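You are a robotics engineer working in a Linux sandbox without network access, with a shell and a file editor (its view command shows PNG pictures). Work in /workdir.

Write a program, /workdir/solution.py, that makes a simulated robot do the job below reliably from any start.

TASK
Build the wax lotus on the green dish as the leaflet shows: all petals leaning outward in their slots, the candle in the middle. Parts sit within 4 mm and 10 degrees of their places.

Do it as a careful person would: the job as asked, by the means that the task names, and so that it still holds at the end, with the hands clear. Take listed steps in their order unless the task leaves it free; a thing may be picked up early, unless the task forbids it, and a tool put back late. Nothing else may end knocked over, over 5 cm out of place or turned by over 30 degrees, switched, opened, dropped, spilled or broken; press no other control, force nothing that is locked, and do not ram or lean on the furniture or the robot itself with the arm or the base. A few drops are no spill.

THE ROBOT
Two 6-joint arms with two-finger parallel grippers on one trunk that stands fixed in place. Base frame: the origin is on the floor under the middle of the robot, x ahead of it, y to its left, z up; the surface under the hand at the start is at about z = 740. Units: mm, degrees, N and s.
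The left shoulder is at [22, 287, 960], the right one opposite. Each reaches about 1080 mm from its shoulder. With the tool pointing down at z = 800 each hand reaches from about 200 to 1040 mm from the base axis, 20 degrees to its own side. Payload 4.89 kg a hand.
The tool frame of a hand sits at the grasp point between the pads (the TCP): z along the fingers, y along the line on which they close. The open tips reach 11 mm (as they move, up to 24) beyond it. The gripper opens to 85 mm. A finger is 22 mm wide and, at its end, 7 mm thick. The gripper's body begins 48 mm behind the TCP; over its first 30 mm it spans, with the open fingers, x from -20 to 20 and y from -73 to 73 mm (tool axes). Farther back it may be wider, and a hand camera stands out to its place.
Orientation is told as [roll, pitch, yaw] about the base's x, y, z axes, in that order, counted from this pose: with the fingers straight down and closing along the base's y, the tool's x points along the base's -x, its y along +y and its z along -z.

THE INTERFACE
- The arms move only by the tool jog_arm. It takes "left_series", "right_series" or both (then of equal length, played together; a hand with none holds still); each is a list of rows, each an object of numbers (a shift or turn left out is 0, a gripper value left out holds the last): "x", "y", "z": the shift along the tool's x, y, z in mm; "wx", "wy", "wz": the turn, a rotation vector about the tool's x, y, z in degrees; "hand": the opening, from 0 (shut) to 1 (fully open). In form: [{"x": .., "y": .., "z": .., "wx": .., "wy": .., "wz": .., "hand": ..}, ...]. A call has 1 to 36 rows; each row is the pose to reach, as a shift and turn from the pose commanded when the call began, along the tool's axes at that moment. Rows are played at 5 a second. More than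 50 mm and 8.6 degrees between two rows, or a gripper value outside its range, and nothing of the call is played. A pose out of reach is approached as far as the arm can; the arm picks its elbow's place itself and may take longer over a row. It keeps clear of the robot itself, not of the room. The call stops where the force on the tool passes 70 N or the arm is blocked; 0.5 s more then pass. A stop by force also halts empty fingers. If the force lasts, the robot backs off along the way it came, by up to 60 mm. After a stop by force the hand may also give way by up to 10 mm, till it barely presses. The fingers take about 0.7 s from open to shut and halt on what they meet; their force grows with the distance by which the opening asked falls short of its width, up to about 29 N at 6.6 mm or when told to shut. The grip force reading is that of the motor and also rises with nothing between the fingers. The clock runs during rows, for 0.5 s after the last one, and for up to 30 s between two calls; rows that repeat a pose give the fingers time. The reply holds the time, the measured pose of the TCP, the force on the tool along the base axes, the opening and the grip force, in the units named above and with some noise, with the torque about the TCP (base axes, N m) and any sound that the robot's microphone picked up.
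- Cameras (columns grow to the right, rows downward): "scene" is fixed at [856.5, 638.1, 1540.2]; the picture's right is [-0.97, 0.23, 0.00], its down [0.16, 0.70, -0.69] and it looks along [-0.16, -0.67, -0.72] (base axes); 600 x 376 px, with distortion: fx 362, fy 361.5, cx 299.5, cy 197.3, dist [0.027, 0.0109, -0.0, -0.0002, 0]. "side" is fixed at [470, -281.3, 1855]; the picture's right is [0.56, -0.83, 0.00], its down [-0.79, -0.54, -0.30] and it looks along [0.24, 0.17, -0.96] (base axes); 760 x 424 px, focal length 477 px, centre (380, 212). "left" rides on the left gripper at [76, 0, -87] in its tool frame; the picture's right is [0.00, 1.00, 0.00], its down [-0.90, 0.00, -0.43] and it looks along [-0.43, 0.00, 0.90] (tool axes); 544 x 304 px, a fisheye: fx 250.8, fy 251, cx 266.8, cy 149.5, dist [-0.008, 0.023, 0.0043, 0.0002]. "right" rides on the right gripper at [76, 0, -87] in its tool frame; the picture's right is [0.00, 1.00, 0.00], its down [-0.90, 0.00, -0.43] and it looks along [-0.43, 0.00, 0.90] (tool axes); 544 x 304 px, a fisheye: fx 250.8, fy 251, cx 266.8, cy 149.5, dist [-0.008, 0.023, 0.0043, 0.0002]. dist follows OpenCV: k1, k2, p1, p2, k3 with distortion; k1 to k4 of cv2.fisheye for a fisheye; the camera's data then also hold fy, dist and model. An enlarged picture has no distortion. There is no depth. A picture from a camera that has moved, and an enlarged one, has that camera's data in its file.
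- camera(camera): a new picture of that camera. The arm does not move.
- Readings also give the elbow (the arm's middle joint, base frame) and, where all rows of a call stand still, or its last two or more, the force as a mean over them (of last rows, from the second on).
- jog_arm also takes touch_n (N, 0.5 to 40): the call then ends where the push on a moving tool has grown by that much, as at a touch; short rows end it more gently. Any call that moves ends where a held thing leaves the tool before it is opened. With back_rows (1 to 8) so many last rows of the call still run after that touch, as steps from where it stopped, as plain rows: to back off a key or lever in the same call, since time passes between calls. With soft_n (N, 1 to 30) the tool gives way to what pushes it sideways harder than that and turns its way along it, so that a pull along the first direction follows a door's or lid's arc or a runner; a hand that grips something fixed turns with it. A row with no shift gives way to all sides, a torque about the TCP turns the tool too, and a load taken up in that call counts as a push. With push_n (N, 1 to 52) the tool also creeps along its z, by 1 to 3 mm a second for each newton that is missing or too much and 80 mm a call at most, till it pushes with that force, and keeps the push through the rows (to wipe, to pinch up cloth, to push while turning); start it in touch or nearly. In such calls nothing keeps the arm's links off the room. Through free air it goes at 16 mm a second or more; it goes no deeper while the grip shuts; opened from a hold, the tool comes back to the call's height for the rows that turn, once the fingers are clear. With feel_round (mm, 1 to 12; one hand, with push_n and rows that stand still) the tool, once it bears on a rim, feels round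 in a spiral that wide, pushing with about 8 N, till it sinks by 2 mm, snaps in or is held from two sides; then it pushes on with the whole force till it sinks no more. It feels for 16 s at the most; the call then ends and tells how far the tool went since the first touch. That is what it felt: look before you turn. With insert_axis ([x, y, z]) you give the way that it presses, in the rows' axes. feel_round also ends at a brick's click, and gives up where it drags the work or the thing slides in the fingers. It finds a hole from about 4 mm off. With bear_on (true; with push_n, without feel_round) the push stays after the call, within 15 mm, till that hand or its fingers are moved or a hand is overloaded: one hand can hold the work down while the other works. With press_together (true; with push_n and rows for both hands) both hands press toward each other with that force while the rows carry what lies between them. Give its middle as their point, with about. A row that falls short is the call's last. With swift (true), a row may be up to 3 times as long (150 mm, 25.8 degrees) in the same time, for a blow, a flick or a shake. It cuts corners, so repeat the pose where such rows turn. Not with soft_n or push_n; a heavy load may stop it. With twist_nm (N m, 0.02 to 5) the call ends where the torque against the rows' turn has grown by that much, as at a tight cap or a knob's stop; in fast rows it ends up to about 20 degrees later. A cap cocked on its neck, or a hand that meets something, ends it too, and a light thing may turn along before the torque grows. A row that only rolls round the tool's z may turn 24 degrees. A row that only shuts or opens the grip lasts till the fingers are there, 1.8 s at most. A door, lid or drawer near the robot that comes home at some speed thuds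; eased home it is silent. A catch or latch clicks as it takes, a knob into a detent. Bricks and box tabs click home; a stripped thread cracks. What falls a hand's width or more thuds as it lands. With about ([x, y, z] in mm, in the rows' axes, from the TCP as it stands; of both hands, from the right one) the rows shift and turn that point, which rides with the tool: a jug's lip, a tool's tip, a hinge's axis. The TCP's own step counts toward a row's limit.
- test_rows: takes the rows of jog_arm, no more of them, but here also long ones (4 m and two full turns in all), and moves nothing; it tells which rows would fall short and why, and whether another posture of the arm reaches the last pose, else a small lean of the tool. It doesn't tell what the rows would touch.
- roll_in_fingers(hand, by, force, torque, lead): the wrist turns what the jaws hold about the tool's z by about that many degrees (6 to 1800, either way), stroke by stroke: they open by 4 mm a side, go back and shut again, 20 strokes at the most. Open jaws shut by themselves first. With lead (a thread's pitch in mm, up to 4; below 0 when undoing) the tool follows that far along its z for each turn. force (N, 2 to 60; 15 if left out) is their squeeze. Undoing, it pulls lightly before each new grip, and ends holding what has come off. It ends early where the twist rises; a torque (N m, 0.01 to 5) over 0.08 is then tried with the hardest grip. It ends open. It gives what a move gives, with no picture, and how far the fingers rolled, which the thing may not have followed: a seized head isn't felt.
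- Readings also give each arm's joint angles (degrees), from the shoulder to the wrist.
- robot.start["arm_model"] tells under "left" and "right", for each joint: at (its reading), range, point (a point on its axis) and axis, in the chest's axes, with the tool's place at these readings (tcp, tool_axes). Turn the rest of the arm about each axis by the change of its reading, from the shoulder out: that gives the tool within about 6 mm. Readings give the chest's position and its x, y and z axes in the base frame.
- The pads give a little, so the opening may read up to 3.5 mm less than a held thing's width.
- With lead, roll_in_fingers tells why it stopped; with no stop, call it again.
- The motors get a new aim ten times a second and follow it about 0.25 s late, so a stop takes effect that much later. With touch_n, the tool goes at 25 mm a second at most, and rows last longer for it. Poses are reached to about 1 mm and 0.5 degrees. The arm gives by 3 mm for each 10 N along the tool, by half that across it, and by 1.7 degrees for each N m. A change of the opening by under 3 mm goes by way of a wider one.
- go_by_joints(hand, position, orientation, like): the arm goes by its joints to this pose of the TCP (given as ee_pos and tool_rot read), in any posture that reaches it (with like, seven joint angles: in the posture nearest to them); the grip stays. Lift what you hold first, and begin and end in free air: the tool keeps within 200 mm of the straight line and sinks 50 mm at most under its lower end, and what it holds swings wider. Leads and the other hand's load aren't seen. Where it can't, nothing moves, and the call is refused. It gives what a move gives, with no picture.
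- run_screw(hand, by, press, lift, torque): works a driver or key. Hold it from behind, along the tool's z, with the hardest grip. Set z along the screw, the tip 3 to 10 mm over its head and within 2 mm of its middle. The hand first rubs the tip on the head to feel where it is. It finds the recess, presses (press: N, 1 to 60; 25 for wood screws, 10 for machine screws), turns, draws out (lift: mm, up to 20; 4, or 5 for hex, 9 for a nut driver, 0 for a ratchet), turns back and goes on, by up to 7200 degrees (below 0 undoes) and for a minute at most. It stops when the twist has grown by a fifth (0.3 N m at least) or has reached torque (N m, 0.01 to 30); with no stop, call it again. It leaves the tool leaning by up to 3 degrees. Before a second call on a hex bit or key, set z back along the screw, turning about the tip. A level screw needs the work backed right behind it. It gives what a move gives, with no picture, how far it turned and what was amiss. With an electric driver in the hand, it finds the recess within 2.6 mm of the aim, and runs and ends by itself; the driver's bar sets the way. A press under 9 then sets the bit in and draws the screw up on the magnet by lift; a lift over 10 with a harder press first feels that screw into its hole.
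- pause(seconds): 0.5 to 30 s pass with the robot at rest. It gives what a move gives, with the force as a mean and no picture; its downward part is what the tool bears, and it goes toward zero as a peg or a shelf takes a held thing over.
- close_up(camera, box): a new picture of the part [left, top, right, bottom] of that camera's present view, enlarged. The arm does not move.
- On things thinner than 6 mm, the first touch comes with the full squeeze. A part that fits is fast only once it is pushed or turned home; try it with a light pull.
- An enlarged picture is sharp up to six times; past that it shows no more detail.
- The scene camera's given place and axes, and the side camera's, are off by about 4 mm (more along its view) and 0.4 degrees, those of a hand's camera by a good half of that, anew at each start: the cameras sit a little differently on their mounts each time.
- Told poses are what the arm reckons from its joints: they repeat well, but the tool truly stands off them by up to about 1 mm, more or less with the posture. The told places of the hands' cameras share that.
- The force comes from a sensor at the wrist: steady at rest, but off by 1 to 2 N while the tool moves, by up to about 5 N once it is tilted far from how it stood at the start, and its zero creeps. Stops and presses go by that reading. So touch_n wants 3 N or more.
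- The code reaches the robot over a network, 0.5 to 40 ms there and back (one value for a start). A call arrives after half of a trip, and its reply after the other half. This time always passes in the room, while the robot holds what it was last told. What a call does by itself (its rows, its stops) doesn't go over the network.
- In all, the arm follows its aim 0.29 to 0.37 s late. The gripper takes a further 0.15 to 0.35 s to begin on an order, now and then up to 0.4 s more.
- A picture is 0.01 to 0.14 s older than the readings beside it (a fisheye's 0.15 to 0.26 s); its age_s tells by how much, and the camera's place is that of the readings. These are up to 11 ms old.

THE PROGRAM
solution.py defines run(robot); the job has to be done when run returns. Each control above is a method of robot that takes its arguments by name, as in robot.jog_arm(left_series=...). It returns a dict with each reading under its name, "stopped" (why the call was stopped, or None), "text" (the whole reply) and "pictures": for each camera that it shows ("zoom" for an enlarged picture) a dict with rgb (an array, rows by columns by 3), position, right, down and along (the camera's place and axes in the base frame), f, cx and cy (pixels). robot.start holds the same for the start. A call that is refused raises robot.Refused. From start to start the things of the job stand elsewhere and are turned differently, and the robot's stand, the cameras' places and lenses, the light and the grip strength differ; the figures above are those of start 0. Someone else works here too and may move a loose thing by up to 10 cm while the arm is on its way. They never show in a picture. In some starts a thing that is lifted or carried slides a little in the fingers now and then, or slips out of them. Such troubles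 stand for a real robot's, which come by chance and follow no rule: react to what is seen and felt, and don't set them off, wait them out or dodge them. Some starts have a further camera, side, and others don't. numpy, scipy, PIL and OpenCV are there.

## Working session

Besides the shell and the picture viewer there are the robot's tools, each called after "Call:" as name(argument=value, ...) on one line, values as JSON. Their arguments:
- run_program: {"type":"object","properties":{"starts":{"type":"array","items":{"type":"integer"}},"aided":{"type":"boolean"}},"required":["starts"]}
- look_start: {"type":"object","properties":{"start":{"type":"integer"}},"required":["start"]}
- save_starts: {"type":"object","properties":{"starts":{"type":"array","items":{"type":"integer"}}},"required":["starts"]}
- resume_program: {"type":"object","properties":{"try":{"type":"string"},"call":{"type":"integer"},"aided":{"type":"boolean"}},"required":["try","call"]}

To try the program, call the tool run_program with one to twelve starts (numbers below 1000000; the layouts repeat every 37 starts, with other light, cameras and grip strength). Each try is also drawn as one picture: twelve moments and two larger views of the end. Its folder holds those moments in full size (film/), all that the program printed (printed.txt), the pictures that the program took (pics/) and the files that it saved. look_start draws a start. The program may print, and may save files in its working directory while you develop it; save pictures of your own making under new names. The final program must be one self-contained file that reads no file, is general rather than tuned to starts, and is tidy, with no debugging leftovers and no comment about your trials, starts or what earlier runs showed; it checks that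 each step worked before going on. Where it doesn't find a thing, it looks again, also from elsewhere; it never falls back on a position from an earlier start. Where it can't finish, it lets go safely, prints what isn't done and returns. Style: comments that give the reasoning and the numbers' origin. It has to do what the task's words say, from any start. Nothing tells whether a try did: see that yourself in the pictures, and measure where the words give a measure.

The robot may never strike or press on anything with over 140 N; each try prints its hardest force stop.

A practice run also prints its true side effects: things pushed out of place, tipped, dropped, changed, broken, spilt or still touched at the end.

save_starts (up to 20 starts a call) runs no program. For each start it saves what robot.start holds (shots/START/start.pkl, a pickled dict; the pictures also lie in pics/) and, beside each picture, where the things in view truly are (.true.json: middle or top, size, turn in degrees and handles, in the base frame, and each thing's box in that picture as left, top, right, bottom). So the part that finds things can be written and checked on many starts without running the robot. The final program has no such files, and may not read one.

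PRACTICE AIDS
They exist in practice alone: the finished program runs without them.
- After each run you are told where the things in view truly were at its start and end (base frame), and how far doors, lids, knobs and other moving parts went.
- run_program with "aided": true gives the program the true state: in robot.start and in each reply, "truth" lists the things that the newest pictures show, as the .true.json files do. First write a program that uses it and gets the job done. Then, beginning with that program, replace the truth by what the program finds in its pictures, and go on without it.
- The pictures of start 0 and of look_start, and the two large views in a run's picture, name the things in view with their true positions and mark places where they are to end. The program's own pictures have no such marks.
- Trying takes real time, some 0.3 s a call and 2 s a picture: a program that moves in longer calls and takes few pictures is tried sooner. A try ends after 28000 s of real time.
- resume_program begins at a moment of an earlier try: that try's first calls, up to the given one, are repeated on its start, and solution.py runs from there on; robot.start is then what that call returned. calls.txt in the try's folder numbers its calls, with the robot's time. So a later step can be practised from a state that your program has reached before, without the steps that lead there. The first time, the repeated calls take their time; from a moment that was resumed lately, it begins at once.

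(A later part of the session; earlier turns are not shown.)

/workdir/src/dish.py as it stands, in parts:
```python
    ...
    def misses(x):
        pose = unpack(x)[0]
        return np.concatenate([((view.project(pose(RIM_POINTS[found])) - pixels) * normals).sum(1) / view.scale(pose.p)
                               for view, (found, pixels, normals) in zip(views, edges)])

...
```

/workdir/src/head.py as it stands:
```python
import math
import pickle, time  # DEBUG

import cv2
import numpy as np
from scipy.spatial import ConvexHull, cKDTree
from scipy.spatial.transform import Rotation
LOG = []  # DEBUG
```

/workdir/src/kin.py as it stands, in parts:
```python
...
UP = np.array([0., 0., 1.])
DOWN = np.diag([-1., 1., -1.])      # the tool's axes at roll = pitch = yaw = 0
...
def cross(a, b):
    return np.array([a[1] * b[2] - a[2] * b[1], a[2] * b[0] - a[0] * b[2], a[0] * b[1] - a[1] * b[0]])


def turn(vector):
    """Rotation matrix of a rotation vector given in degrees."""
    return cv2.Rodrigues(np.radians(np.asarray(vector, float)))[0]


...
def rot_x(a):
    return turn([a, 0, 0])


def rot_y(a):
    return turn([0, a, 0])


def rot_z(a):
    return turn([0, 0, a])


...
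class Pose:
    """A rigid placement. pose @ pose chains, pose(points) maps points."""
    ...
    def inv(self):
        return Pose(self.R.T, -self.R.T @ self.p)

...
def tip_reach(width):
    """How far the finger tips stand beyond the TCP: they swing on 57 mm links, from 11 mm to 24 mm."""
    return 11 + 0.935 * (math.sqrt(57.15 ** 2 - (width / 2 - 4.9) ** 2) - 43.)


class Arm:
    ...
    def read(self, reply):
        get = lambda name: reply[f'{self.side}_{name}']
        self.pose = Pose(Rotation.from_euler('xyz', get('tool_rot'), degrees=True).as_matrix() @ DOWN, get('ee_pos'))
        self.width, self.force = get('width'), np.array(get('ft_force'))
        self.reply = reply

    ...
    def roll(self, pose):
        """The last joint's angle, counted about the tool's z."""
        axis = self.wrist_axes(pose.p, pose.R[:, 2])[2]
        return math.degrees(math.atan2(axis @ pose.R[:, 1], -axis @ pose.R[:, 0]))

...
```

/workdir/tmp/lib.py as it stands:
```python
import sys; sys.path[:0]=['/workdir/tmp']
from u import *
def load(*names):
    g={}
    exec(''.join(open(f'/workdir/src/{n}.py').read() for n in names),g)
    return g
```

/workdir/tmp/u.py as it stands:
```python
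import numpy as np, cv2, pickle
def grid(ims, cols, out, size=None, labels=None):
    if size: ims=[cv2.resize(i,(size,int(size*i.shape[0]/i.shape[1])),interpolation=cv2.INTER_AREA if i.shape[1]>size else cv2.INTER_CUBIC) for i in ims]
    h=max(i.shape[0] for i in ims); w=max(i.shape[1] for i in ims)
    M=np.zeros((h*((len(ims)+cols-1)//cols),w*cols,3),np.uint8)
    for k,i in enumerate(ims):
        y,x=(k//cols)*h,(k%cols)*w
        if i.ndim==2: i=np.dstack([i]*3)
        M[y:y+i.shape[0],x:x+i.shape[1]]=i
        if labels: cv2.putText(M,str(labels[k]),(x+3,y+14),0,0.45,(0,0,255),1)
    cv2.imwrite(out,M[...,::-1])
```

View /workdir/tmp/o.png

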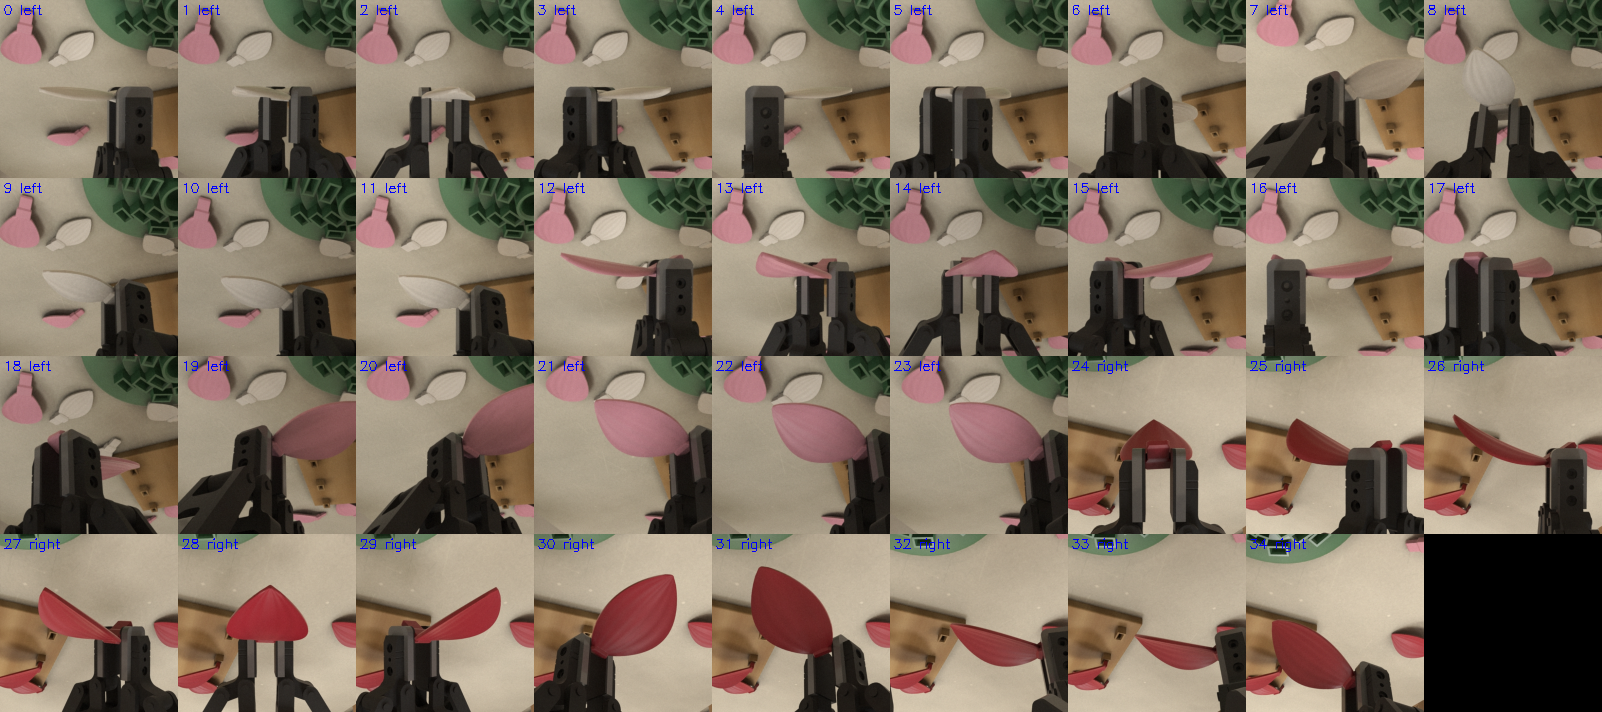

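```bash
cd /workdir
cat > src/cam.py <<'EOF'


# ---------------------------------------------------------------- pictures
TABLE = 740.
# The hand camera in the tool frame: its axes are the picture's right, its down and the line of view.
CAMERA = Pose(np.array([[0, 1., 0], [-0.9023, 0, -0.4311], [-0.4311, 0, 0.9023]]).T, [76., 0, -87.])


def ramp(x, low, high):
    """0 at low, 1 at high."""
    return np.clip((x - low) / (high - low), 0, 1)


def blur(image, sigma):
    return cv2.GaussianBlur(image, (0, 0), sigma)


class View:
    """An enlarged (hence undistorted) picture with the place that it was taken from.

    Colours are kept as logarithms, relative to the table's, which takes out exposure and colour cast.
    hands holds the tool pose and opening of both grippers, which may hide things."""

    def __init__(self, picture, table, mount, hands):
        self.picture, self.table, self.hands = picture, table, hands
        self.told = Pose(np.c_[picture['right'], picture['down'], picture['along']], picture['position'])
        self.pose = self.told @ mount
        self.f, self.centre = picture['f'], np.array([picture['cx'], picture['cy']])
        self.size = np.array(picture['rgb'].shape[1::-1])
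        self.maps = {}

    def colours(self, sigma=0.7):
        if sigma not in self.maps:
            self.maps[sigma] = np.log(blur(self.picture['rgb'].astype(np.float32), sigma) / np.float32(self.table) + 0.03)
        return self.maps[sigma]

    def share(self, kind):
        """Per pixel, from 0 to 1: how much it looks like this material."""
        if kind not in self.maps:
            r, g, b = cv2.split(self.colours(1.2 if kind == 'white' else 0.7))
            red, blue = r - g, b - g
            if kind == 'white':         # 0.05 bluer than the table, whose own tint drifts by 0.02 in shadows
                plain = np.float32((abs(red) < 0.06) & (abs(blue) < 0.03) & (g > -0.5))
                wide = lambda image: cv2.resize(blur(cv2.resize(image, (34, 34), interpolation=cv2.INTER_AREA), 2.5),
                                                tuple(self.size))
                blue = blue - wide(plain * blue) / (wide(plain) + 0.05)
                tests = ramp(blue, 0.012, 0.036), ramp(red, -0.07, -0.03), ramp(red, 0.12, 0.07), ramp(g, -0.65, -0.45)
            else:
                tests = {'red': lambda: (ramp(red, 0.36, 0.52), ramp(blue, -0.2, -0.05)),
                         'pink': lambda: (ramp(red, 0.08, 0.2), ramp(red, 0.55, 0.43), ramp(blue - 0.3 * red, -0.03, 0.02)),
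                         'green': lambda: (ramp(red, -0.06, -0.16), ramp(blue, 0.15, 0.05)),
                         'wood': lambda: (ramp(red, 0.05, 0.13), ramp(blue, -0.07, -0.17), ramp(red + 0.33 * blue, 0, 0.05)),
                         'candle': lambda: (ramp(blue, -0.15, -0.35), ramp(red, -0.05, 0.), ramp(red + 0.33 * blue, 0.05, 0)),
                         }[kind]()
            self.maps[kind] = np.minimum.reduce(tests)
        return self.maps[kind]

    def project(self, points):
        local = (points - self.pose.p) @ self.pose.R
        return local[..., :2] / np.maximum(local[..., 2:], 1.) * self.f + self.centre

    def rays(self, pixels):
        flat = (np.asarray(pixels, float) - self.centre) / self.f
        return np.concatenate([flat, np.ones_like(flat[..., :1])], -1) @ self.pose.R.T

    def lift(self, pixels, height):
        """Where the rays of these pixels meet a level plane."""
        rays = self.rays(pixels)
        return self.pose.p + rays * (height - self.pose.p[2]) / np.minimum(rays[..., 2:], -0.01)

    def scale(self, point):
        """Pixels per mm at a point."""
        return self.f / max((point - self.pose.p) @ self.pose.R[:, 2], 1.)

    def holds(self, pixels, margin=2):
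        return ((pixels >= margin) & (pixels < self.size - 1 - margin)).all(-1)

    def shows(self, points, margin=2):
        """Which points are in the picture and not behind a gripper."""
        seen = self.holds(self.project(points), margin)
        for tool, width in self.hands:
            back = tool.inv()
            eye, (middles, halves) = back(self.pose.p), hand_boxes(width)
            outside = (abs(eye - middles) > halves).any(1)      # leaves out the camera's own box
            ways = (back(points) - eye + 1e-9)[:, None]
            mid, half = (middles[outside] - eye) / ways, halves[outside] / abs(ways)
            enter, leave = (mid - half).max(2), (mid + half).min(2)
            seen &= ~((enter < leave) & (leave > 0) & (enter < 0.99)).any(1)
        return seen

    def sample(self, image, pixels):
        return cv2.remap(image, np.ascontiguousarray(pixels, np.float32), None, cv2.INTER_LINEAR,
                         borderMode=cv2.BORDER_REPLICATE)


def viewpoint(point, yaw, slant, distance, above=8.):
    """The tool pose whose camera sees a point from this far, slant degrees off the vertical.

    The point comes to lie `above` degrees over the picture's centre, clear of the fingers."""
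    R = rot_z(yaw) @ rot_y(25.5 - above - slant) @ DOWN
    ray = rot_z(yaw) @ rot_y(-slant) @ -UP
    return Pose(R, point - ray * distance - R @ CAMERA.p)


def find_edges(view, kind, pixels, normals, reach, score):
    """Search along each normal for the best edge. Returns its offset in pixels and its score.

    score rates each candidate by the colour step across it and the material's share on its two sides."""
    pace = max(0.5, reach / 12)
    steps = np.arange(-math.ceil(reach / pace) - 5, math.ceil(reach / pace) + 6) * pace
    line = pixels[:, None] + normals[:, None] * steps[:, None]
    colours, share = view.sample(view.colours(), line), view.sample(view.share(kind), line)
    rating = score(colours[:, 2:-6] - colours[:, 6:-2], share[:, :-8], share[:, 8:])
    peak = (rating[:, 1:-1] >= rating[:, :-2]) & (rating[:, 1:-1] > rating[:, 2:])
    offsets = steps[5:-5]
    best = np.argmax(peak * rating[:, 1:-1] * (1 - 0.4 * (offsets / reach) ** 2), 1)
    rows = np.arange(len(pixels))
    a, b, c = (rating[rows, best + k] for k in range(3))
    fine = np.clip(0.5 * (a - c) / np.minimum(a - 2 * b + c, -1e-6), -0.5, 0.5)
    return offsets[best] + fine * pace, b * peak[rows, best]


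def solve(misses, spread, noise, start=None, rounds=4):
    """Robust least squares: misses(x) is good to `noise`, and x is expected within `spread` of zero."""
    x = np.zeros(len(spread)) if start is None else start
    for k in range(rounds):
        miss = misses(x)
        if k == 0:
            slope = np.stack([(misses(x + step) - miss) / 0.01 for step in 0.01 * np.eye(len(x))], 1)
        weighted = slope.T / (noise ** 2 + miss ** 2)
        x = x - np.linalg.solve(weighted @ slope + np.diag(spread ** -2.), weighted @ miss + x / spread ** 2)
    return x
EOF
cat > src/hand.py <<'EOF'


@functools.lru_cache(maxsize=None)
def hand_boxes(width):
    """Boxes around the gripper in its tool frame, measured in pictures: their middles and half sizes."""
    h, t = width / 2, tip_reach(width)
    fingers = [(11, h, h + 7, t - 38, t),                       # pad
               (8, h + 6, h + 13.5, t - 38, t - 4),             # the bar behind it
               (13.5, h + 1, h + 17, t - 50, t - 31),
               (13.5, h + 4, h + 30, t - 56, t - 40),           # knuckle
               (19.5, 0, max(h + 31, 55 + 0.3 * h), -78, t - 50)]     # links
    boxes = [(-x, x, *sorted((side * y0, side * y1)), z0, z1) for x, y0, y1, z0, z1 in fingers for side in (1, -1)]
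    boxes += [(-32, 32, -44, 44, -100, -62), (-42, 42, -42, 42, -190, -95),     # body and flange
              (40, 102, -24, 24, -128, -78), (-85, -35, -25, 25, -130, -80)]    # camera, and the box opposite
    boxes = np.array(boxes, float).reshape(-1, 3, 2)
    return boxes.mean(2), np.ptp(boxes, axis=2) / 2
EOF
sed -i 's/^import math/import functools\nimport math/' src/head.py
cat > tmp/t.py <<'EOF'
from lib import *
globals().update(load('head','kin','hand','cam'))
import itertools
L=pickle.load(open('runs/012_start0/log.pkl','rb'))
ims=[]
def draw(pic,T,w):
    v=View(pic,[160,150,130],Pose(),[]); im=pic['rgb'].copy(); im=np.clip(255*(im/255.)**.6,0,255).astype(np.uint8)
    for m,h in zip(*hand_boxes(w)):
        C=np.array(list(itertools.product((-1,1),repeat=3)))
        P=v.project(T(m+C*h))
        if (((T(m+C*h)-v.pose.p)@v.pose.R[:,2])<5).any(): continue
        cv2.polylines(im,[cv2.convexHull(P.astype(np.int32))],True,(0,255,255),1)
    return im
for i in (2,4,8,28,31):
    h=L[2*i+1]; ims.append(draw(L[2*i][2],Pose(h[4],h[5]),h[6]))
L=pickle.load(open('runs/011_start0/log.pkl','rb'))
ims.append(draw(L[1][2],Pose(L[3][3],L[3][4]),15))
L=pickle.load(open('runs/008_start0/log.pkl','rb'))
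ims.append(draw(L[5][2],Pose(L[5][3],L[5][4]),85))
L=pickle.load(open('runs/011_start0/log.pkl','rb'))
ims.append(draw(L[5][2],Pose(L[5][3],L[5][4]),L[5][5]))
grid(ims,4,'tmp/o.png',size=400)
EOF
python tmp/t.py
```

```text
(no output)
```

View /workdir/tmp/o.png

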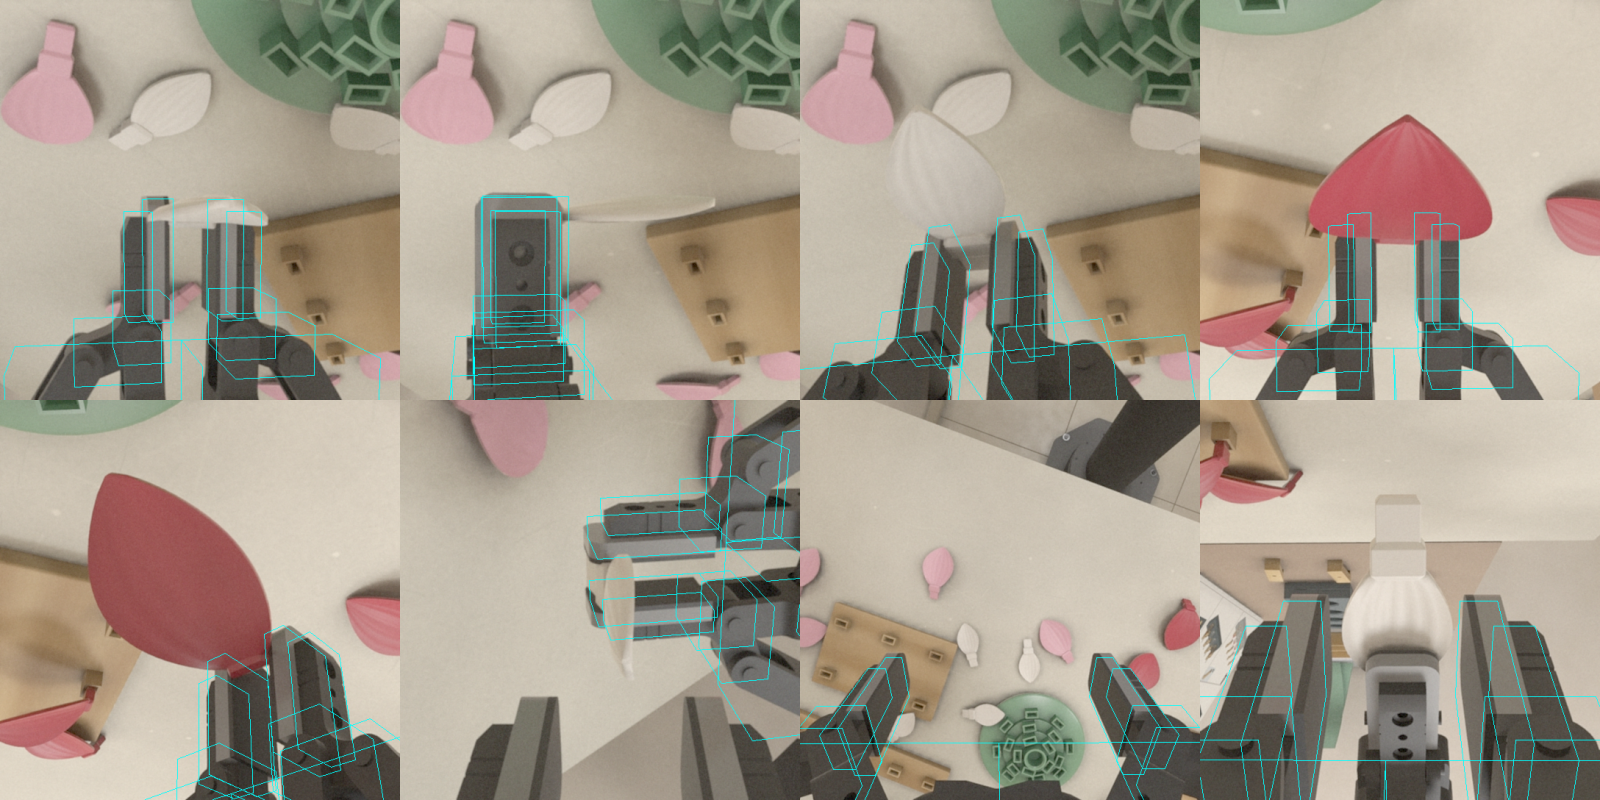

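```bash
cd /workdir && python - <<'EOF'
s=open('src/hand.py').read()
s=s.replace("""               (19.5, 0, max(h + 31, 55 + 0.3 * h), -78, t - 50)]     # links""","""               (19.5, max(0, h - 12), h + 36 - h / 9, t - 62, t - 46),       # links
               (19.5, 0, 58 + h / 3, -95, t - 60)]""")
open('src/hand.py','w').write(s)
EOF
cat > src/shapes.py <<'EOF'


# ---------------------------------------------------------------- the parts' shapes
def hull(vertices):
    """A convex piece: its vertices, and its triangles wound anticlockwise from outside."""
    vertices = np.array(vertices, float)
    solid = ConvexHull(vertices)
    faces = solid.simplices.copy()
    a, b, c = (vertices[faces[:, k]] for k in range(3))
    inward = (np.cross(b - a, c - a) * solid.equations[:, :3]).sum(1) < 0
    faces[inward] = faces[inward, ::-1]
    return vertices, faces


def block(a, b, low, high, bevel):
    return hull([[sx * (a - bevel * (k != 0)), sy * (b - bevel * (k != 1)), z + sz * bevel * (k != 2)]
                 for sx in (1, -1) for sy in (1, -1) for z, sz in ((low, 1), (high, -1)) for k in range(3)])


def blade_surface(form, s, u):
    """Points in the middle of a blade, at s (0 foot, 1 tip) and u (-1 to 1 across), and the spine's normal."""
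    y0, z0, length, lean, bend, sag, cup, cup2, thickness, *widths = form
    fine = np.linspace(0, 1, 101)
    slope = np.radians(lean + bend * fine + sag * fine * (1 - fine))
    y, z = (start + length * np.interp(s, fine, np.cumsum(f(slope)) - f(slope) / 2 - f(slope[0]) / 2) / 100
            for start, f in ((y0, np.sin), (z0, np.cos)))
    slope = np.interp(s, fine, slope)
    normal = np.stack([0 * slope, -np.cos(slope), np.sin(slope)], -1)
    w = CubicSpline([0, .15, .3, .5, .7, .85, .94, 1], widths)(s)
    rise = (cup + cup2 * w / widths[3]) * w * u * u
    return np.stack(np.broadcast_arrays(w * u, y, z), -1) + rise[..., None] * normal, normal


def blade(form):
    s = np.array([0, .07, .14, .22, .3, .38, .46, .54, .62, .7, .78, .85, .91, .96, 1])
    middle, normal = blade_surface(form, s[:, None], np.linspace(-1, 1, 7))
    rings = np.concatenate([middle + normal * form[8] / 2, (middle - normal * form[8] / 2)[:, ::-1]], 1)
    index = np.arange(rings.size // 3).reshape(len(s), 14)
    after = np.roll(index, -1, 1)
    quads = np.concatenate([np.stack([index[:-1], after[:-1], after[1:], index[1:]], -1).reshape(-1, 4),
                            [[j, 13 - j, 12 - j, j + 1] for j in range(6)],
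                            [index[-1, [j, j + 1, 12 - j, 13 - j]] for j in range(6)]])
    return rings.reshape(-1, 3), np.concatenate([quads[:, [0, 1, 2]], quads[:, [0, 2, 3]]])


class Shape:
    """A triangle mesh, joined from closed pieces."""

    def __init__(self, *pieces):
        self.vertices = np.concatenate([v for v, _ in pieces])
        firsts = np.cumsum([0] + [len(v) for v, _ in pieces])
        self.faces = np.concatenate([f + first for (_, f), first in zip(pieces, firsts)])
        sides = np.sort(self.faces[:, [0, 1, 1, 2, 2, 0]].reshape(-1, 2), 1)
        order = np.lexsort(sides.T)
        self.edges, self.beside = sides[order[::2]], order.reshape(-1, 2) // 3

    def outline(self, flat, pace):
        """The silhouette, from the vertices' places in a picture: about every `pace` along it, a point
        of the shape and the outward normal in the picture."""
        a, b, c = (flat[self.faces[:, k]] for k in range(3))
        front = (b - a)[:, 0] * (c - a)[:, 1] < (b - a)[:, 1] * (c - a)[:, 0]
        edges = self.edges[front[self.beside[:, 0]] != front[self.beside[:, 1]]]
        runs = flat[edges[:, 1]] - flat[edges[:, 0]]
        lengths = np.linalg.norm(runs, axis=1) + 1e-9
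        ends = np.cumsum(lengths)
        marks = np.arange(pace / 2, ends[-1], pace)
        k = np.searchsorted(ends, marks)
        t = ((ends[k] - marks) / lengths[k])[:, None]
        spots, normals = flat[edges[k, 1]] - t * runs[k], runs[k, ::-1] * [1, -1] / lengths[k, None]
        # Of the folds, only those with the shape on just one side belong to the silhouette.
        low, zoom = flat.min(0), 280 / np.ptp(flat, axis=0).max()
        mask = np.zeros((300, 300), np.uint8)
        for triangle in np.int32(((flat - low) * zoom + 10) * 16)[self.faces[front]]:
            cv2.fillConvexPoly(mask, triangle, 1, cv2.LINE_8, 4)
        left, right = (mask[tuple(np.int32((spots - low) * zoom + 10.5 + d * normals).T[::-1])] for d in (-2, 2))
        keep = left != right
        points = self.vertices[edges[k, 1]] * (1 - t) + self.vertices[edges[k, 0]] * t
        self.last = edges[k][keep], t[keep]  # DEBUG
        return points[keep], (normals * np.where(left, 1, -1)[:, None])[keep]


def part_score(step, inside, outside):
    """A part's outline: a step in colour, with its material inside and preferably none outside."""
    return np.minimum(np.linalg.norm(step, axis=-1), 0.5) * (0.03 + inside) * (1.05 - 0.85 * outside)


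def outline_edges(view, kind, shape, pose, reach_mm, pace_mm=2.):
    """The shown outline points of a part, where each was found in the picture, the normals, the scores."""
    scale = view.scale(pose(shape.vertices.mean(0)))
    points, normals = shape.outline(view.project(pose(shape.vertices)), pace_mm * scale)
    shown = view.shows(pose(points), 3)
    shape.last = shape.last[0][shown], shape.last[1][shown]  # DEBUG
    points, normals = points[shown], normals[shown]
    pixels = view.project(pose(points))
    if not len(points):
        return points, pixels, normals, np.zeros(0)
    offsets, scores = find_edges(view, kind, pixels, normals, max(1.5, reach_mm * scale), part_score)
    return points, pixels + normals * offsets[:, None], normals, scores
EOF
sed -i 's/^from scipy.spatial import/from scipy.interpolate import CubicSpline\nfrom scipy.spatial import/' src/head.py
cat > tmp/refit.py <<'EOF'
from lib import *
globals().update(load('head','kin','hand','cam','shapes'))
TB={'left':[160,151,132],'right':[160,149,131]}
def parts(q): return block(q[0],q[1],0,q[2]+2,q[3]),block(q[4],q[5],q[2],q[2]+q[6],q[7]),blade(q[8:])
Q0={'red':[6,2.5,12.5,.7,7.5,3.5,10,1, 1.24,18.79,68.18,50.8,15.9,-.2,.37,-.02,2.,7.61,16.73,22.52,25.26,21.28,13.85,7.54,1.92],
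'pink':[6,2.5,12.5,.7,7.5,3.5,10,1, .84,20.37,60.03,30.75,15.0,-8.7,.28,-.03,2.,7.18,14.87,19.73,21.99,18.32,11.75,6.29,1.47],
'white':[6,2.5,12.5,.7,7.5,3.5,10,1, 0,20,49,8,12,0,.2,0,2.,7.39,12.06,15,15.98,13.14,8.62,4.82,1.53]}
d=pickle.load(open('runs/004_start0/ex2.pkl','rb'))
L12=pickle.load(open('runs/012_start0/log.pkl','rb'));L11=pickle.load(open('runs/011_start0/log.pkl','rb'))
P0={'white':Pose(rot_z(122.6) @ rot_x(-79.5), [664.6, -220, 740.9]),'pink':Pose(rot_z(98.29) @ rot_x(-61.8), [587.29, -311.81, 741.24]),'red':Pose(rot_z(68.35) @ rot_x(-42.4), [629.47, 4.2, 741.6])}
M0={'right':np.array([-.15,2.32,-3.4,.23,.1,-.53]),'left':np.zeros(6)}
obs=[] # kind, group, side, view, carrier pose, init rel pose
for k in d:
    if k[0] in Q0:
        side='left' if k[0]=='red' else 'right'
        obs.append((k[0],'lie',side,View(d[k][0],TB[side],Pose(),[(Pose(d[k][2],d[k][1]),85)]),Pose(),P0[k[0]]))
for i in range(35):
    if i in (7,19,20,10,11,22,23,33): continue
    v,h=L12[2*i],L12[2*i+1];T=Pose(h[4],h[5])
    obs.append((h[1],'held',v[1],View(v[2],TB[v[1]],Pose(),[(Pose(v[3],v[4]),85),(T,15)]),T,T.inv()@Pose(h[2],h[3])))
Pw=Pose(rot_z(49)@rot_x(-108)); Pw.p=np.array([701,-57,765.])-Pw.R@[0,5,33.5]
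for i in range(8,16):
    v=L11[i]; obs.append(('white','dish','right',View(v[2],TB['right'],Pose(),[(Pose(v[3],v[4]),85)]),Pose(),Pw))
kinds=list(Q0); groups=sorted({o[:2] for o in obs}); nq=25
iq={k:i*nq for i,k in enumerate(kinds)}; im={'right':3*nq,'left':3*nq+6}; ig={g:3*nq+12+6*i for i,g in enumerate(groups)}; iv=3*nq+12+6*len(groups)
N=iv+6*len(obs); x=np.zeros(N)
def qof(x,k): return np.array(Q0[k])+x[iq[k]:iq[k]+nq]
def pose6(v,c=np.zeros(3)): R=turn(v[3:]); return Pose(R,v[:3]+c-R@c)
def place(x,j):
    k,g,side,v,T,P=obs[j]
    v.pose=(v.told@pose6(M0[side]+x[im[side]:im[side]+6]))
    return T@P@pose6(x[ig[k,g]:ig[k,g]+6],np.array([0,10,35.]))@pose6(x[iv+6*j:iv+6*j+6],np.array([0,10,35.]))
faces={k:[p[1] for p in parts(qof(x,k))] for k in kinds}
def verts(q):
    out=[]
    for a,b,lo,hi,bev in ((q[0],q[1],0,q[2]+2,q[3]),(q[4],q[5],q[2],q[2]+q[6],q[7])):
        out+=[[sx*(a-bev*(k!=0)),sy*(b-bev*(k!=1)),z+sz*bev*(k!=2)] for sx in (1,-1) for sy in (1,-1) for z,sz in ((lo,1),(hi,-1)) for k in range(3)]
    return np.vstack([out,blade(q[8:])[0]])
S={k:Shape(*parts(qof(x,k))) for k in kinds}
for it,reach in enumerate([6,5,4,3,2,1.5,1.2,1,.8,.8,.6,.6]):
    sq=np.array([.2,.2,1,.2,.2,.2,1,.2, 2,2,3,6,8,8,.15,.1,.5]+[1.5]*8)*(1 if it>2 else .05)
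    spread=np.r_[sq,sq,sq,[1,1,1,.1,.1,.1,3,3,3,.3,.3,.3],[5,5,5,5,5,5]*len(groups),np.concatenate([[.5,.5,.5,.3,.3,.3] if o[1]=='held' else [.2,.2,.2,.02,.02,.02] for o in obs])]
    E=[]
    for k in kinds: S[k].vertices=verts(qof(x,k))
    for j,o in enumerate(obs):
        P=place(x,j); pts,pix,n,sc=outline_edges(o[3],o[0],S[o[0]],P,reach,1.2); e,t=S[o[0]].last; ok=sc>.012
        E.append((e[ok],t[ok],pix[ok],n[ok]))
    def res(x,j,V):
        e,t,pix,n=E[j];P=place(x,j);v=obs[j][3]
        return ((v.project(P(V[e[:,1]]*(1-t)+V[e[:,0]]*t))-pix)*n).sum(1)/v.scale(P.p)
    H=np.diag(spread**-2.);g=x/spread**2;allr=[]
    dV={k:[verts(qof(x+.01*np.eye(N)[iq[k]+a],k)) for a in range(nq)] for k in kinds}
    for j,o in enumerate(obs):
        k=o[0];V=S[k].vertices;r=res(x,j,V);J=np.zeros((len(r),N))
        for a in range(nq): J[:,iq[k]+a]=(res(x,j,dV[k][a])-r)/.01
        for b in (im[o[2]],ig[o[:2]],iv+6*j):
            for a in range(b,b+6):
                y=x.copy();y[a]+=.01;J[:,a]=(res(y,j,V)-r)/.01
        w=1/((reach/3)**2+r*r);H+=J.T@(J*w[:,None]);g+=J.T@(w*r);allr.append(r)
    x=x-np.linalg.solve(H,g); r=np.concatenate(allr); print(reach,len(r),np.median(abs(r)).round(3))
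np.set_printoptions(suppress=True,linewidth=200)
for k in kinds:
    q=qof(x,k);V=verts(q);print(k,q.round(2).tolist(),'\n  size',np.ptp(V,axis=0).round(2))
    j=[j for j,o in enumerate(obs) if o[:2]==(k,'lie')][0];P=place(x,j);W=P(V);print('  lie',P.p.round(2),P.R[2].round(4),W[:48,2].min().round(2),W[48:,2].min().round(2))
print({s:(M0[s]+x[im[s]:im[s]+6]).round(2) for s in im})
ims=[]
for j in [0,3,9,12,16,19,21,23,25,27,30,32,34,38,39,41,43,46,48,50,51,53]:
    o=obs[j];P=place(x,j);v=o[3];img=np.clip(255*(v.picture['rgb']/255.)**.8,0,255).astype(np.uint8)
    pts=outline_edges(v,o[0],S[o[0]],P,1,2)[0];px=v.project(P(pts))
    for p in px: cv2.circle(img,tuple(np.round(p*4).astype(int)),4,(0,0,255),-1,cv2.LINE_AA,2)
    c=np.clip(px.mean(0).astype(int),170,374);ims.append(img[c[1]-170:c[1]+170,c[0]-170:c[0]+170])
grid(ims[::2]+ims[15:16],4,'tmp/o.png')
EOF
time python tmp/refit.py
```

```text
6 6595 0.873
5 6611 0.364
4 6573 0.314
3 6547 0.333
2 6312 0.254
1.5 6212 0.189
1.2 6168 0.152
1 6093 0.123
0.8 6042 0.106
0.8 6061 0.099
0.6 5947 0.09
0.6 5947 0.08
red [5.79, 2.14, 12.07, 0.75, 7.15, 2.98, 9.4, 0.9, 1.03, 18.42, 66.2, 45.26, 30.71, -4.27, 0.24, -0.01, 1.4, 6.84, 15.69, 21.46, 24.22, 20.12, 12.69, 6.52, 0.95] 
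  size [48.37 60.76 52.34]
  lie [628.39   4.88 742.26] [ 0.0011 -0.6683  0.7439] 741.32 741.25
pink [5.92, 2.34, 11.85, 0.64, 7.32, 3.23, 9.71, 0.93, 0.25, 19.95, 58.75, 24.25, 30.03, -10.15, 0.13, 0.01, 0.22, 7.31, 14.76, 19.41, 21.48, 17.72, 11.16, 5.87, 1.14] 
  size [43.01 38.95 66.19]
  lie [ 585.68 -312.33  740.94] [ 0.0007 -0.8786  0.4776] 739.18 741.02
white [6.05, 2.39, 11.94, 0.48, 7.44, 3.48, 9.56, 0.87, -0.65, 19.65, 46.73, 7.16, 15.11, -3.09, 0.03, 0.02, 0.57, 7.14, 11.51, 14.5, 15.65, 12.88, 8.19, 4.43, 1.01] 
  size [31.44 14.53 64.94]
  lie [ 663.85 -221.36  740.75] [-0.0422 -0.9845  0.1704] 738.25 740.89
{'right': array([-0.41,  2.03,  1.39,  0.2 ,  0.15, -0.3 ]), 'left': array([ 0.51, -0.27,  7.63,  0.01,  0.09, -0.06])}
real	0m8.295s
user	0m12.791s
sys	0m0.659s
```

View /workdir/tmp/o.png

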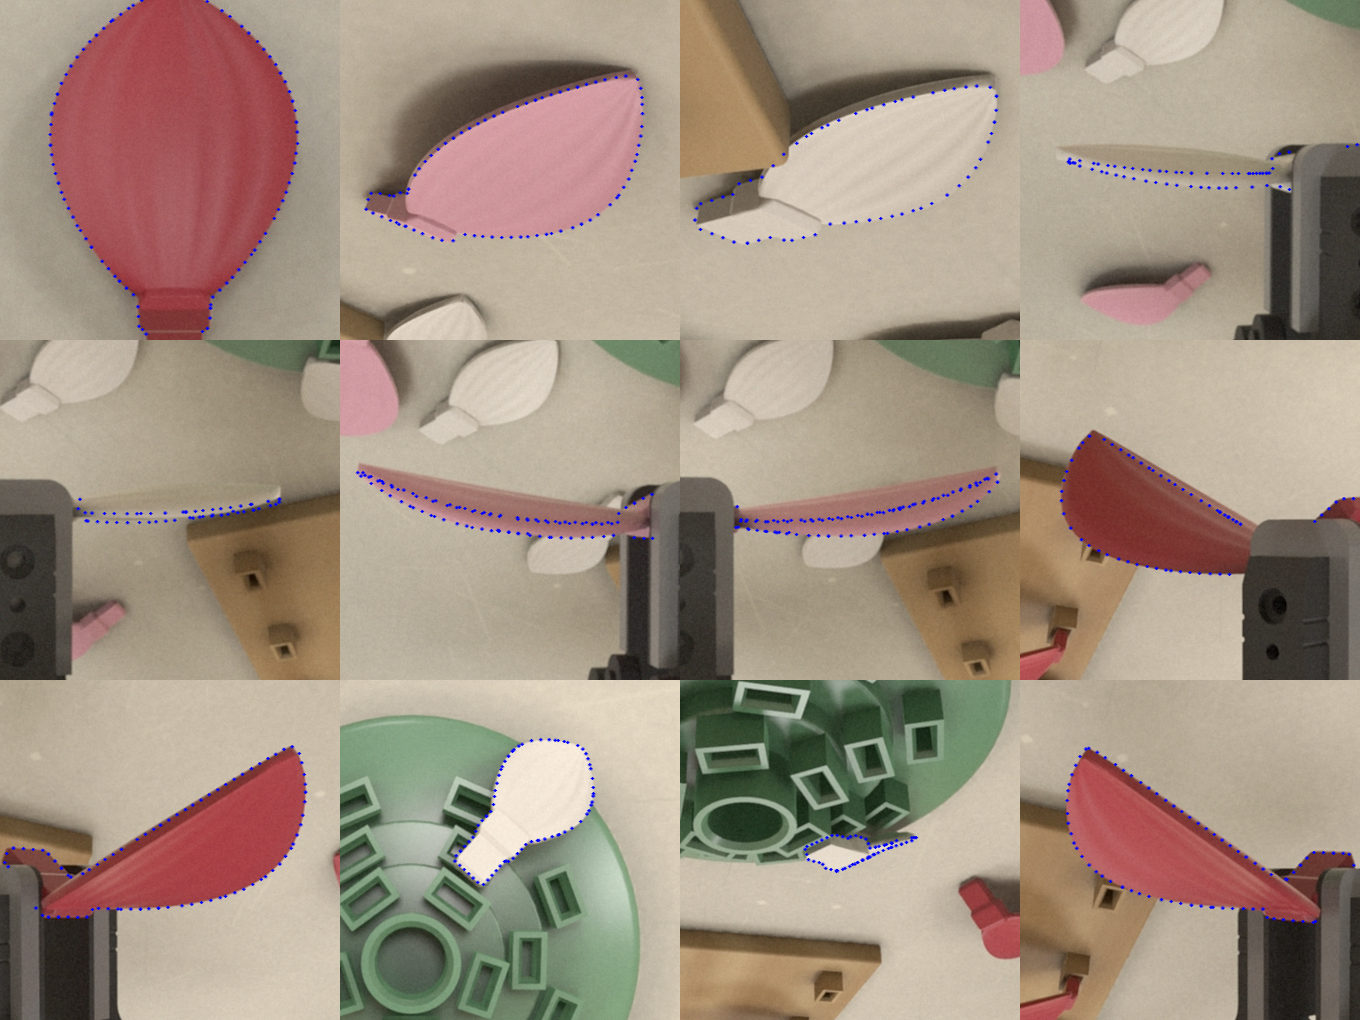

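```bash
cd /workdir && python - <<'EOF'
s=open('src/cam.py').read()
s=s.replace("""    def colours(self, sigma=0.7):
        if sigma not in self.maps:
            self.maps[sigma] = np.log(blur(self.picture['rgb'].astype(np.float32), sigma) / np.float32(self.table) + 0.03)
        return self.maps[sigma]
""","""    def colours(self, sigma=0.7):
        if sigma not in self.maps:
            self.maps[sigma] = blur(self.picture['rgb'].astype(np.float32), sigma) / np.float32(self.table)
        return self.maps[sigma]
""")
s=s.replace("cv2.split(self.colours(1.2 if kind == 'white' else 0.7))","cv2.split(np.log(self.colours(1.2 if kind == 'white' else 0.7) + 0.03))")
s=s.replace("(ramp(red, 0.08, 0.2), ramp(red, 0.55, 0.43), ramp(blue - 0.3 * red, -0.03, 0.02))","(ramp(red, 0.08, 0.2), ramp(red, 0.6, 0.48), ramp(blue, -0.1, -0.02))")
i=s.index("def find_edges");j=s.index("def solve")
s=s[:i]+'''def find_edges(view, kind, pixels, normals, reach, score):
    """Search along each normal for the best edge. Returns its offset in pixels and its score.

    score rates each edge by the colour step across it and the material's share on its two sides."""
    pace = max(0.5, reach / 12)
    steps = np.arange(-math.ceil(reach / pace) - 5, math.ceil(reach / pace) + 6) * pace
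    line = pixels[:, None] + normals[:, None] * steps[:, None]
    colours, share = view.sample(view.colours(), line), view.sample(view.share(kind), line)
    step = colours[:, 2:-6] - colours[:, 6:-2]
    size = np.linalg.norm(step, axis=-1)
    peak = (size[:, 1:-1] >= size[:, :-2]) & (size[:, 1:-1] > size[:, 2:])
    rating, offsets = peak * score(step[:, 1:-1], share[:, :-10], share[:, 10:]), steps[5:-5]
    rows, best = np.arange(len(pixels)), np.argmax(rating * (1 - 0.4 * (offsets / reach) ** 2), 1)
    a, b, c = (size[rows, best + k] for k in range(3))
    fine = np.clip(0.5 * (a - c) / np.minimum(a - 2 * b + c, -1e-6), -0.5, 0.5)
    return offsets[best] + fine * pace, rating[rows, best]


'''+s[j:]
open('src/cam.py','w').write(s)
s=open('src/shapes.py').read()
s=s.replace("np.minimum(np.linalg.norm(step, axis=-1), 0.5) * (0.03 + inside) * (1.05 - 0.85 * outside)","np.sqrt(np.maximum(np.linalg.norm(step, axis=-1) - 0.03, 0)) * (0.15 + inside) * (1.1 - outside)")
open('src/shapes.py','w').write(s)
s=open('tmp/refit.py').read()
s=s.replace("sc>.012","sc>.02").replace("[6,5,4,3,2,1.5,1.2,1,.8,.8,.6,.6]","[5,4,3,2,1.5,1.2,1,1,.8,.8,.6,.6,.6,.6]")
s=s.replace("    x=x-np.linalg.solve(H,g)","""    def extra(x):
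        o=[];q={k:qof(x,k) for k in kinds}
        for k in kinds[1:]: o+=list((q[k]-q['red'])[[0,1,2,3,4,5,6,7,16]]/.03)
        for k,sz in zip(kinds,([50,63,55],[44,41,69],[32,17,67])):
            V=verts(q[k]);o+=list((np.ptp(V,axis=0)-sz)/(.15 if k=='white' else .3))
            j=[j for j,ob in enumerate(obs) if ob[:2]==(k,'lie')][0];W=place(x,j)(V);o+=[(W[:48,2].min()-740)/.2,(W[48:,2].min()-740)/.2]
        return np.array(o)
    r=extra(x);J=np.stack([(extra(x+.01*e)-r)/.01 for e in np.eye(N)[:iv]],1);J=np.c_[J,np.zeros((len(r),N-iv))];H+=J.T@J;g+=J.T@r
    x=x-np.linalg.solve(H,g)""").replace(",2.,",",2.4,")
open('tmp/refit.py','w').write(s)
EOF
time python tmp/refit.py
```

```text
5 6692 0.965
4 6713 0.44
3 6728 0.324
2 6699 0.224
1.5 6663 0.123
1.2 6621 0.107
1 6570 0.097
1 6566 0.09
0.8 6529 0.088
0.8 6531 0.083
0.6 6425 0.08
0.6 6629 0.078
0.6 6658 0.077
0.6 6645 0.076
red [6.01, 2.31, 12.44, 0.54, 7.5, 3.29, 9.53, 0.92, 1.08, 18.27, 67.97, 48.6, 20.53, -0.93, 0.31, -0.01, 1.47, 7.06, 16.26, 22.15, 24.95, 20.79, 13.19, 6.67, 0.58] 
  size [49.83 62.4  54.47]
  lie [628.91   4.52 741.38] [ 0.0025 -0.6766  0.7363] 740.17 740.18
pink [6.02, 2.32, 12.45, 0.53, 7.53, 3.3, 9.54, 0.92, 1.64, 19.2, 59.96, 33.33, 5.73, -1.85, 0.31, 0.0, 1.6, 7.1, 14.93, 19.82, 22.0, 18.37, 11.79, 6.11, 0.9] 
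  size [44.   40.69 68.44]
  lie [ 587.25 -312.07  741.  ] [ 0.0003 -0.8829  0.4696] 739.2 739.56
white [6.05, 2.38, 12.44, 0.51, 7.53, 3.34, 9.53, 0.89, 0.6, 19.85, 48.76, 6.62, 17.81, -6.38, 0.12, -0.03, 1.3, 7.02, 11.6, 14.74, 15.82, 12.44, 7.34, 3.28, -0.1] 
  size [31.9  16.67 67.14]
  lie [ 664.62 -220.45  741.59] [ 0.007  -0.9815  0.1913] 739.31 741.24
{'right': array([-0.  ,  2.2 , -3.07,  0.13,  0.05, -0.23]), 'left': array([ 0.92, -0.34,  2.9 ,  0.11, -0.06,  0.04])}
real	0m11.135s
user	0m17.668s
sys	0m0.543s
```

View /workdir/tmp/o.png

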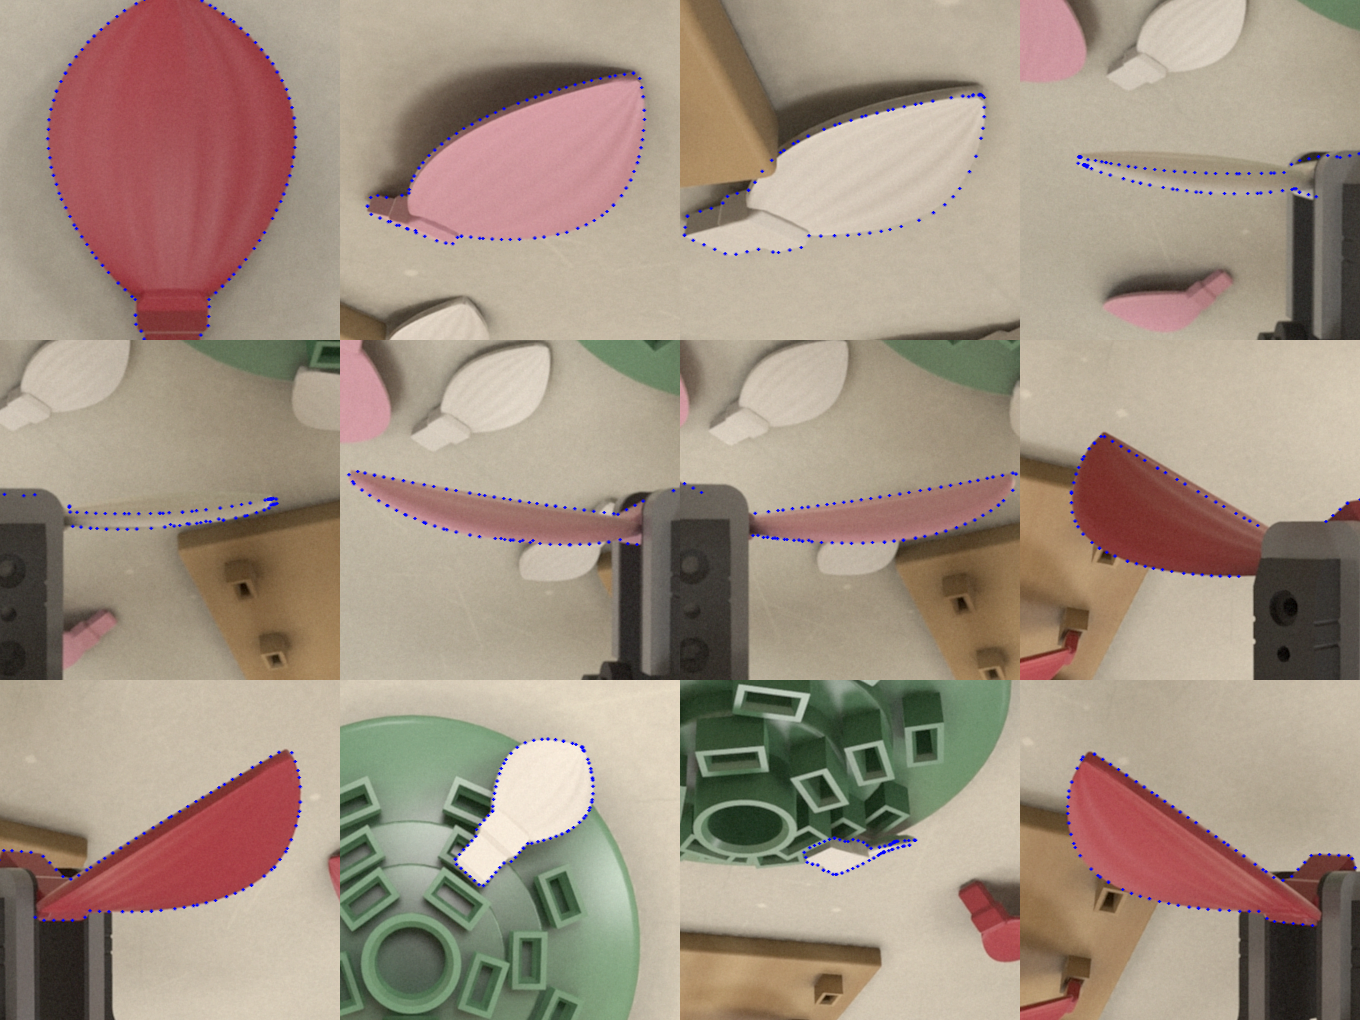

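```bash
cd /workdir && python - <<'EOF'
s=open('src/shapes.py').read()
i=s.index("def blade_surface");j=s.index("def blade(form)")
s=s[:i]+'''def blade_surface(form, s, u):
    """Points in the middle of a blade, at s (0 foot, 1 tip) and u (-1 to 1 across), and the spine's normal."""
    width, length, lean, bend, y0, z0, cup, thickness, foot, tip, power = form
    chord, slope = np.radians(lean + bend * s / 2), np.radians(lean + bend * s)
    along = length * s * np.sinc(bend * s / 360)
    normal = np.stack([0 * s, -np.cos(slope), np.sin(slope)], -1)
    end = np.where(s < 0.5, foot, tip)
    half = end + (width - end) * abs(np.sin(np.pi * s)) ** power
    spine = np.stack(np.broadcast_arrays(half * u, y0 + along * np.sin(chord), z0 + along * np.cos(chord)), -1)
    return spine + (cup * half * u * u)[..., None] * normal, normal


'''+s[j:].replace('form[8]','form[7]')
open('src/shapes.py','w').write(s)
s=open('tmp/refit.py').read()
i=s.index("Q0={");j=s.index("d=pickle")
s=s[:i]+"""C=[6,2.4,12.4,.55,7.5,3.4,9.6,.9];D=[.5,19.2,.31,2.3,7,.8,.85]
Q0={'red':C+[25,68,48.6,20]+D,'pink':C+[22,60,33,6]+D,'white':C+[16,48.5,15,0]+D}
"""+s[j:]
s=s.replace("nq=25","nq=19").replace("2,2,3,6,8,8,.15,.1,.5]+[1.5]*8)",".3,1,4,6,1,1,.05,.2,.5,.5,.1])").replace("[[0,1,2,3,4,5,6,7,16]]/.03)","[[0,1,2,3,4,5,6,7,12,13,14,15,16,17,18]]/np.array([.03]*8+[.3,.3,.003,.02,.05,.05,.003]))")
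s=s.replace("P=place(x,j); pts,pix","P=place(x,j)\n        if o[0]=='white' and o[1]!='dish': o[3].maps['white']=np.full((544,544),.5,np.float32)\n        pts,pix").replace("P,reach,1.2)","P,min(reach,1.5) if o[0]=='white' and o[1]!='dish' else reach,1.2)").replace("'left':np.zeros(6)","'left':np.array([ 0.92, -0.34,  2.9 ,  0.11, -0.06,  0.04])").replace("[-.15,2.32,-3.4,.23,.1,-.53]","[0,2.2,-3.1,.15,.05,-.3]")
open('tmp/refit.py','w').write(s)
EOF
sed -i '/CubicSpline/d' src/head.py; time python tmp/refit.py | tail -12
```

```text
0.6 6454 0.078
0.6 6458 0.078
red [6.04, 2.31, 12.58, 0.52, 7.53, 3.32, 9.48, 0.91, 25.03, 69.27, 48.63, 20.06, 0.22, 17.59, 0.31, 1.65, 5.13, 0.91, 0.82] 
  size [49.8  62.7  54.68]
  lie [629.08   4.37 741.4 ] [ 0.0025 -0.6745  0.7382] 740.17 740.22
pink [6.05, 2.32, 12.59, 0.51, 7.55, 3.33, 9.49, 0.9, 22.15, 61.85, 32.26, 6.82, 0.85, 17.91, 0.31, 1.7, 5.11, 0.93, 0.82] 
  size [44.09 40.89 68.83]
  lie [ 587.48 -312.13  741.1 ] [ 0.0012 -0.8834  0.4686] 739.28 739.58
white [6.08, 2.4, 12.6, 0.49, 7.57, 3.38, 9.48, 0.88, 15.92, 50.34, 19.21, -11.05, 0.84, 17.71, 0.31, 1.59, 5.1, 0.9, 0.83] 
  size [31.7  16.89 66.7 ]
  lie [ 665.02 -220.31  741.54] [ 0.0075 -0.9801  0.1981] 739.24 741.03
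{'right': array([-0.09,  2.  , -4.37,  0.06,  0.07, -0.14]), 'left': array([ 0.98, -0.83,  1.98, -0.04, -0.09,  0.08])}
real	0m12.205s
user	0m19.458s
sys	0m0.723s
```

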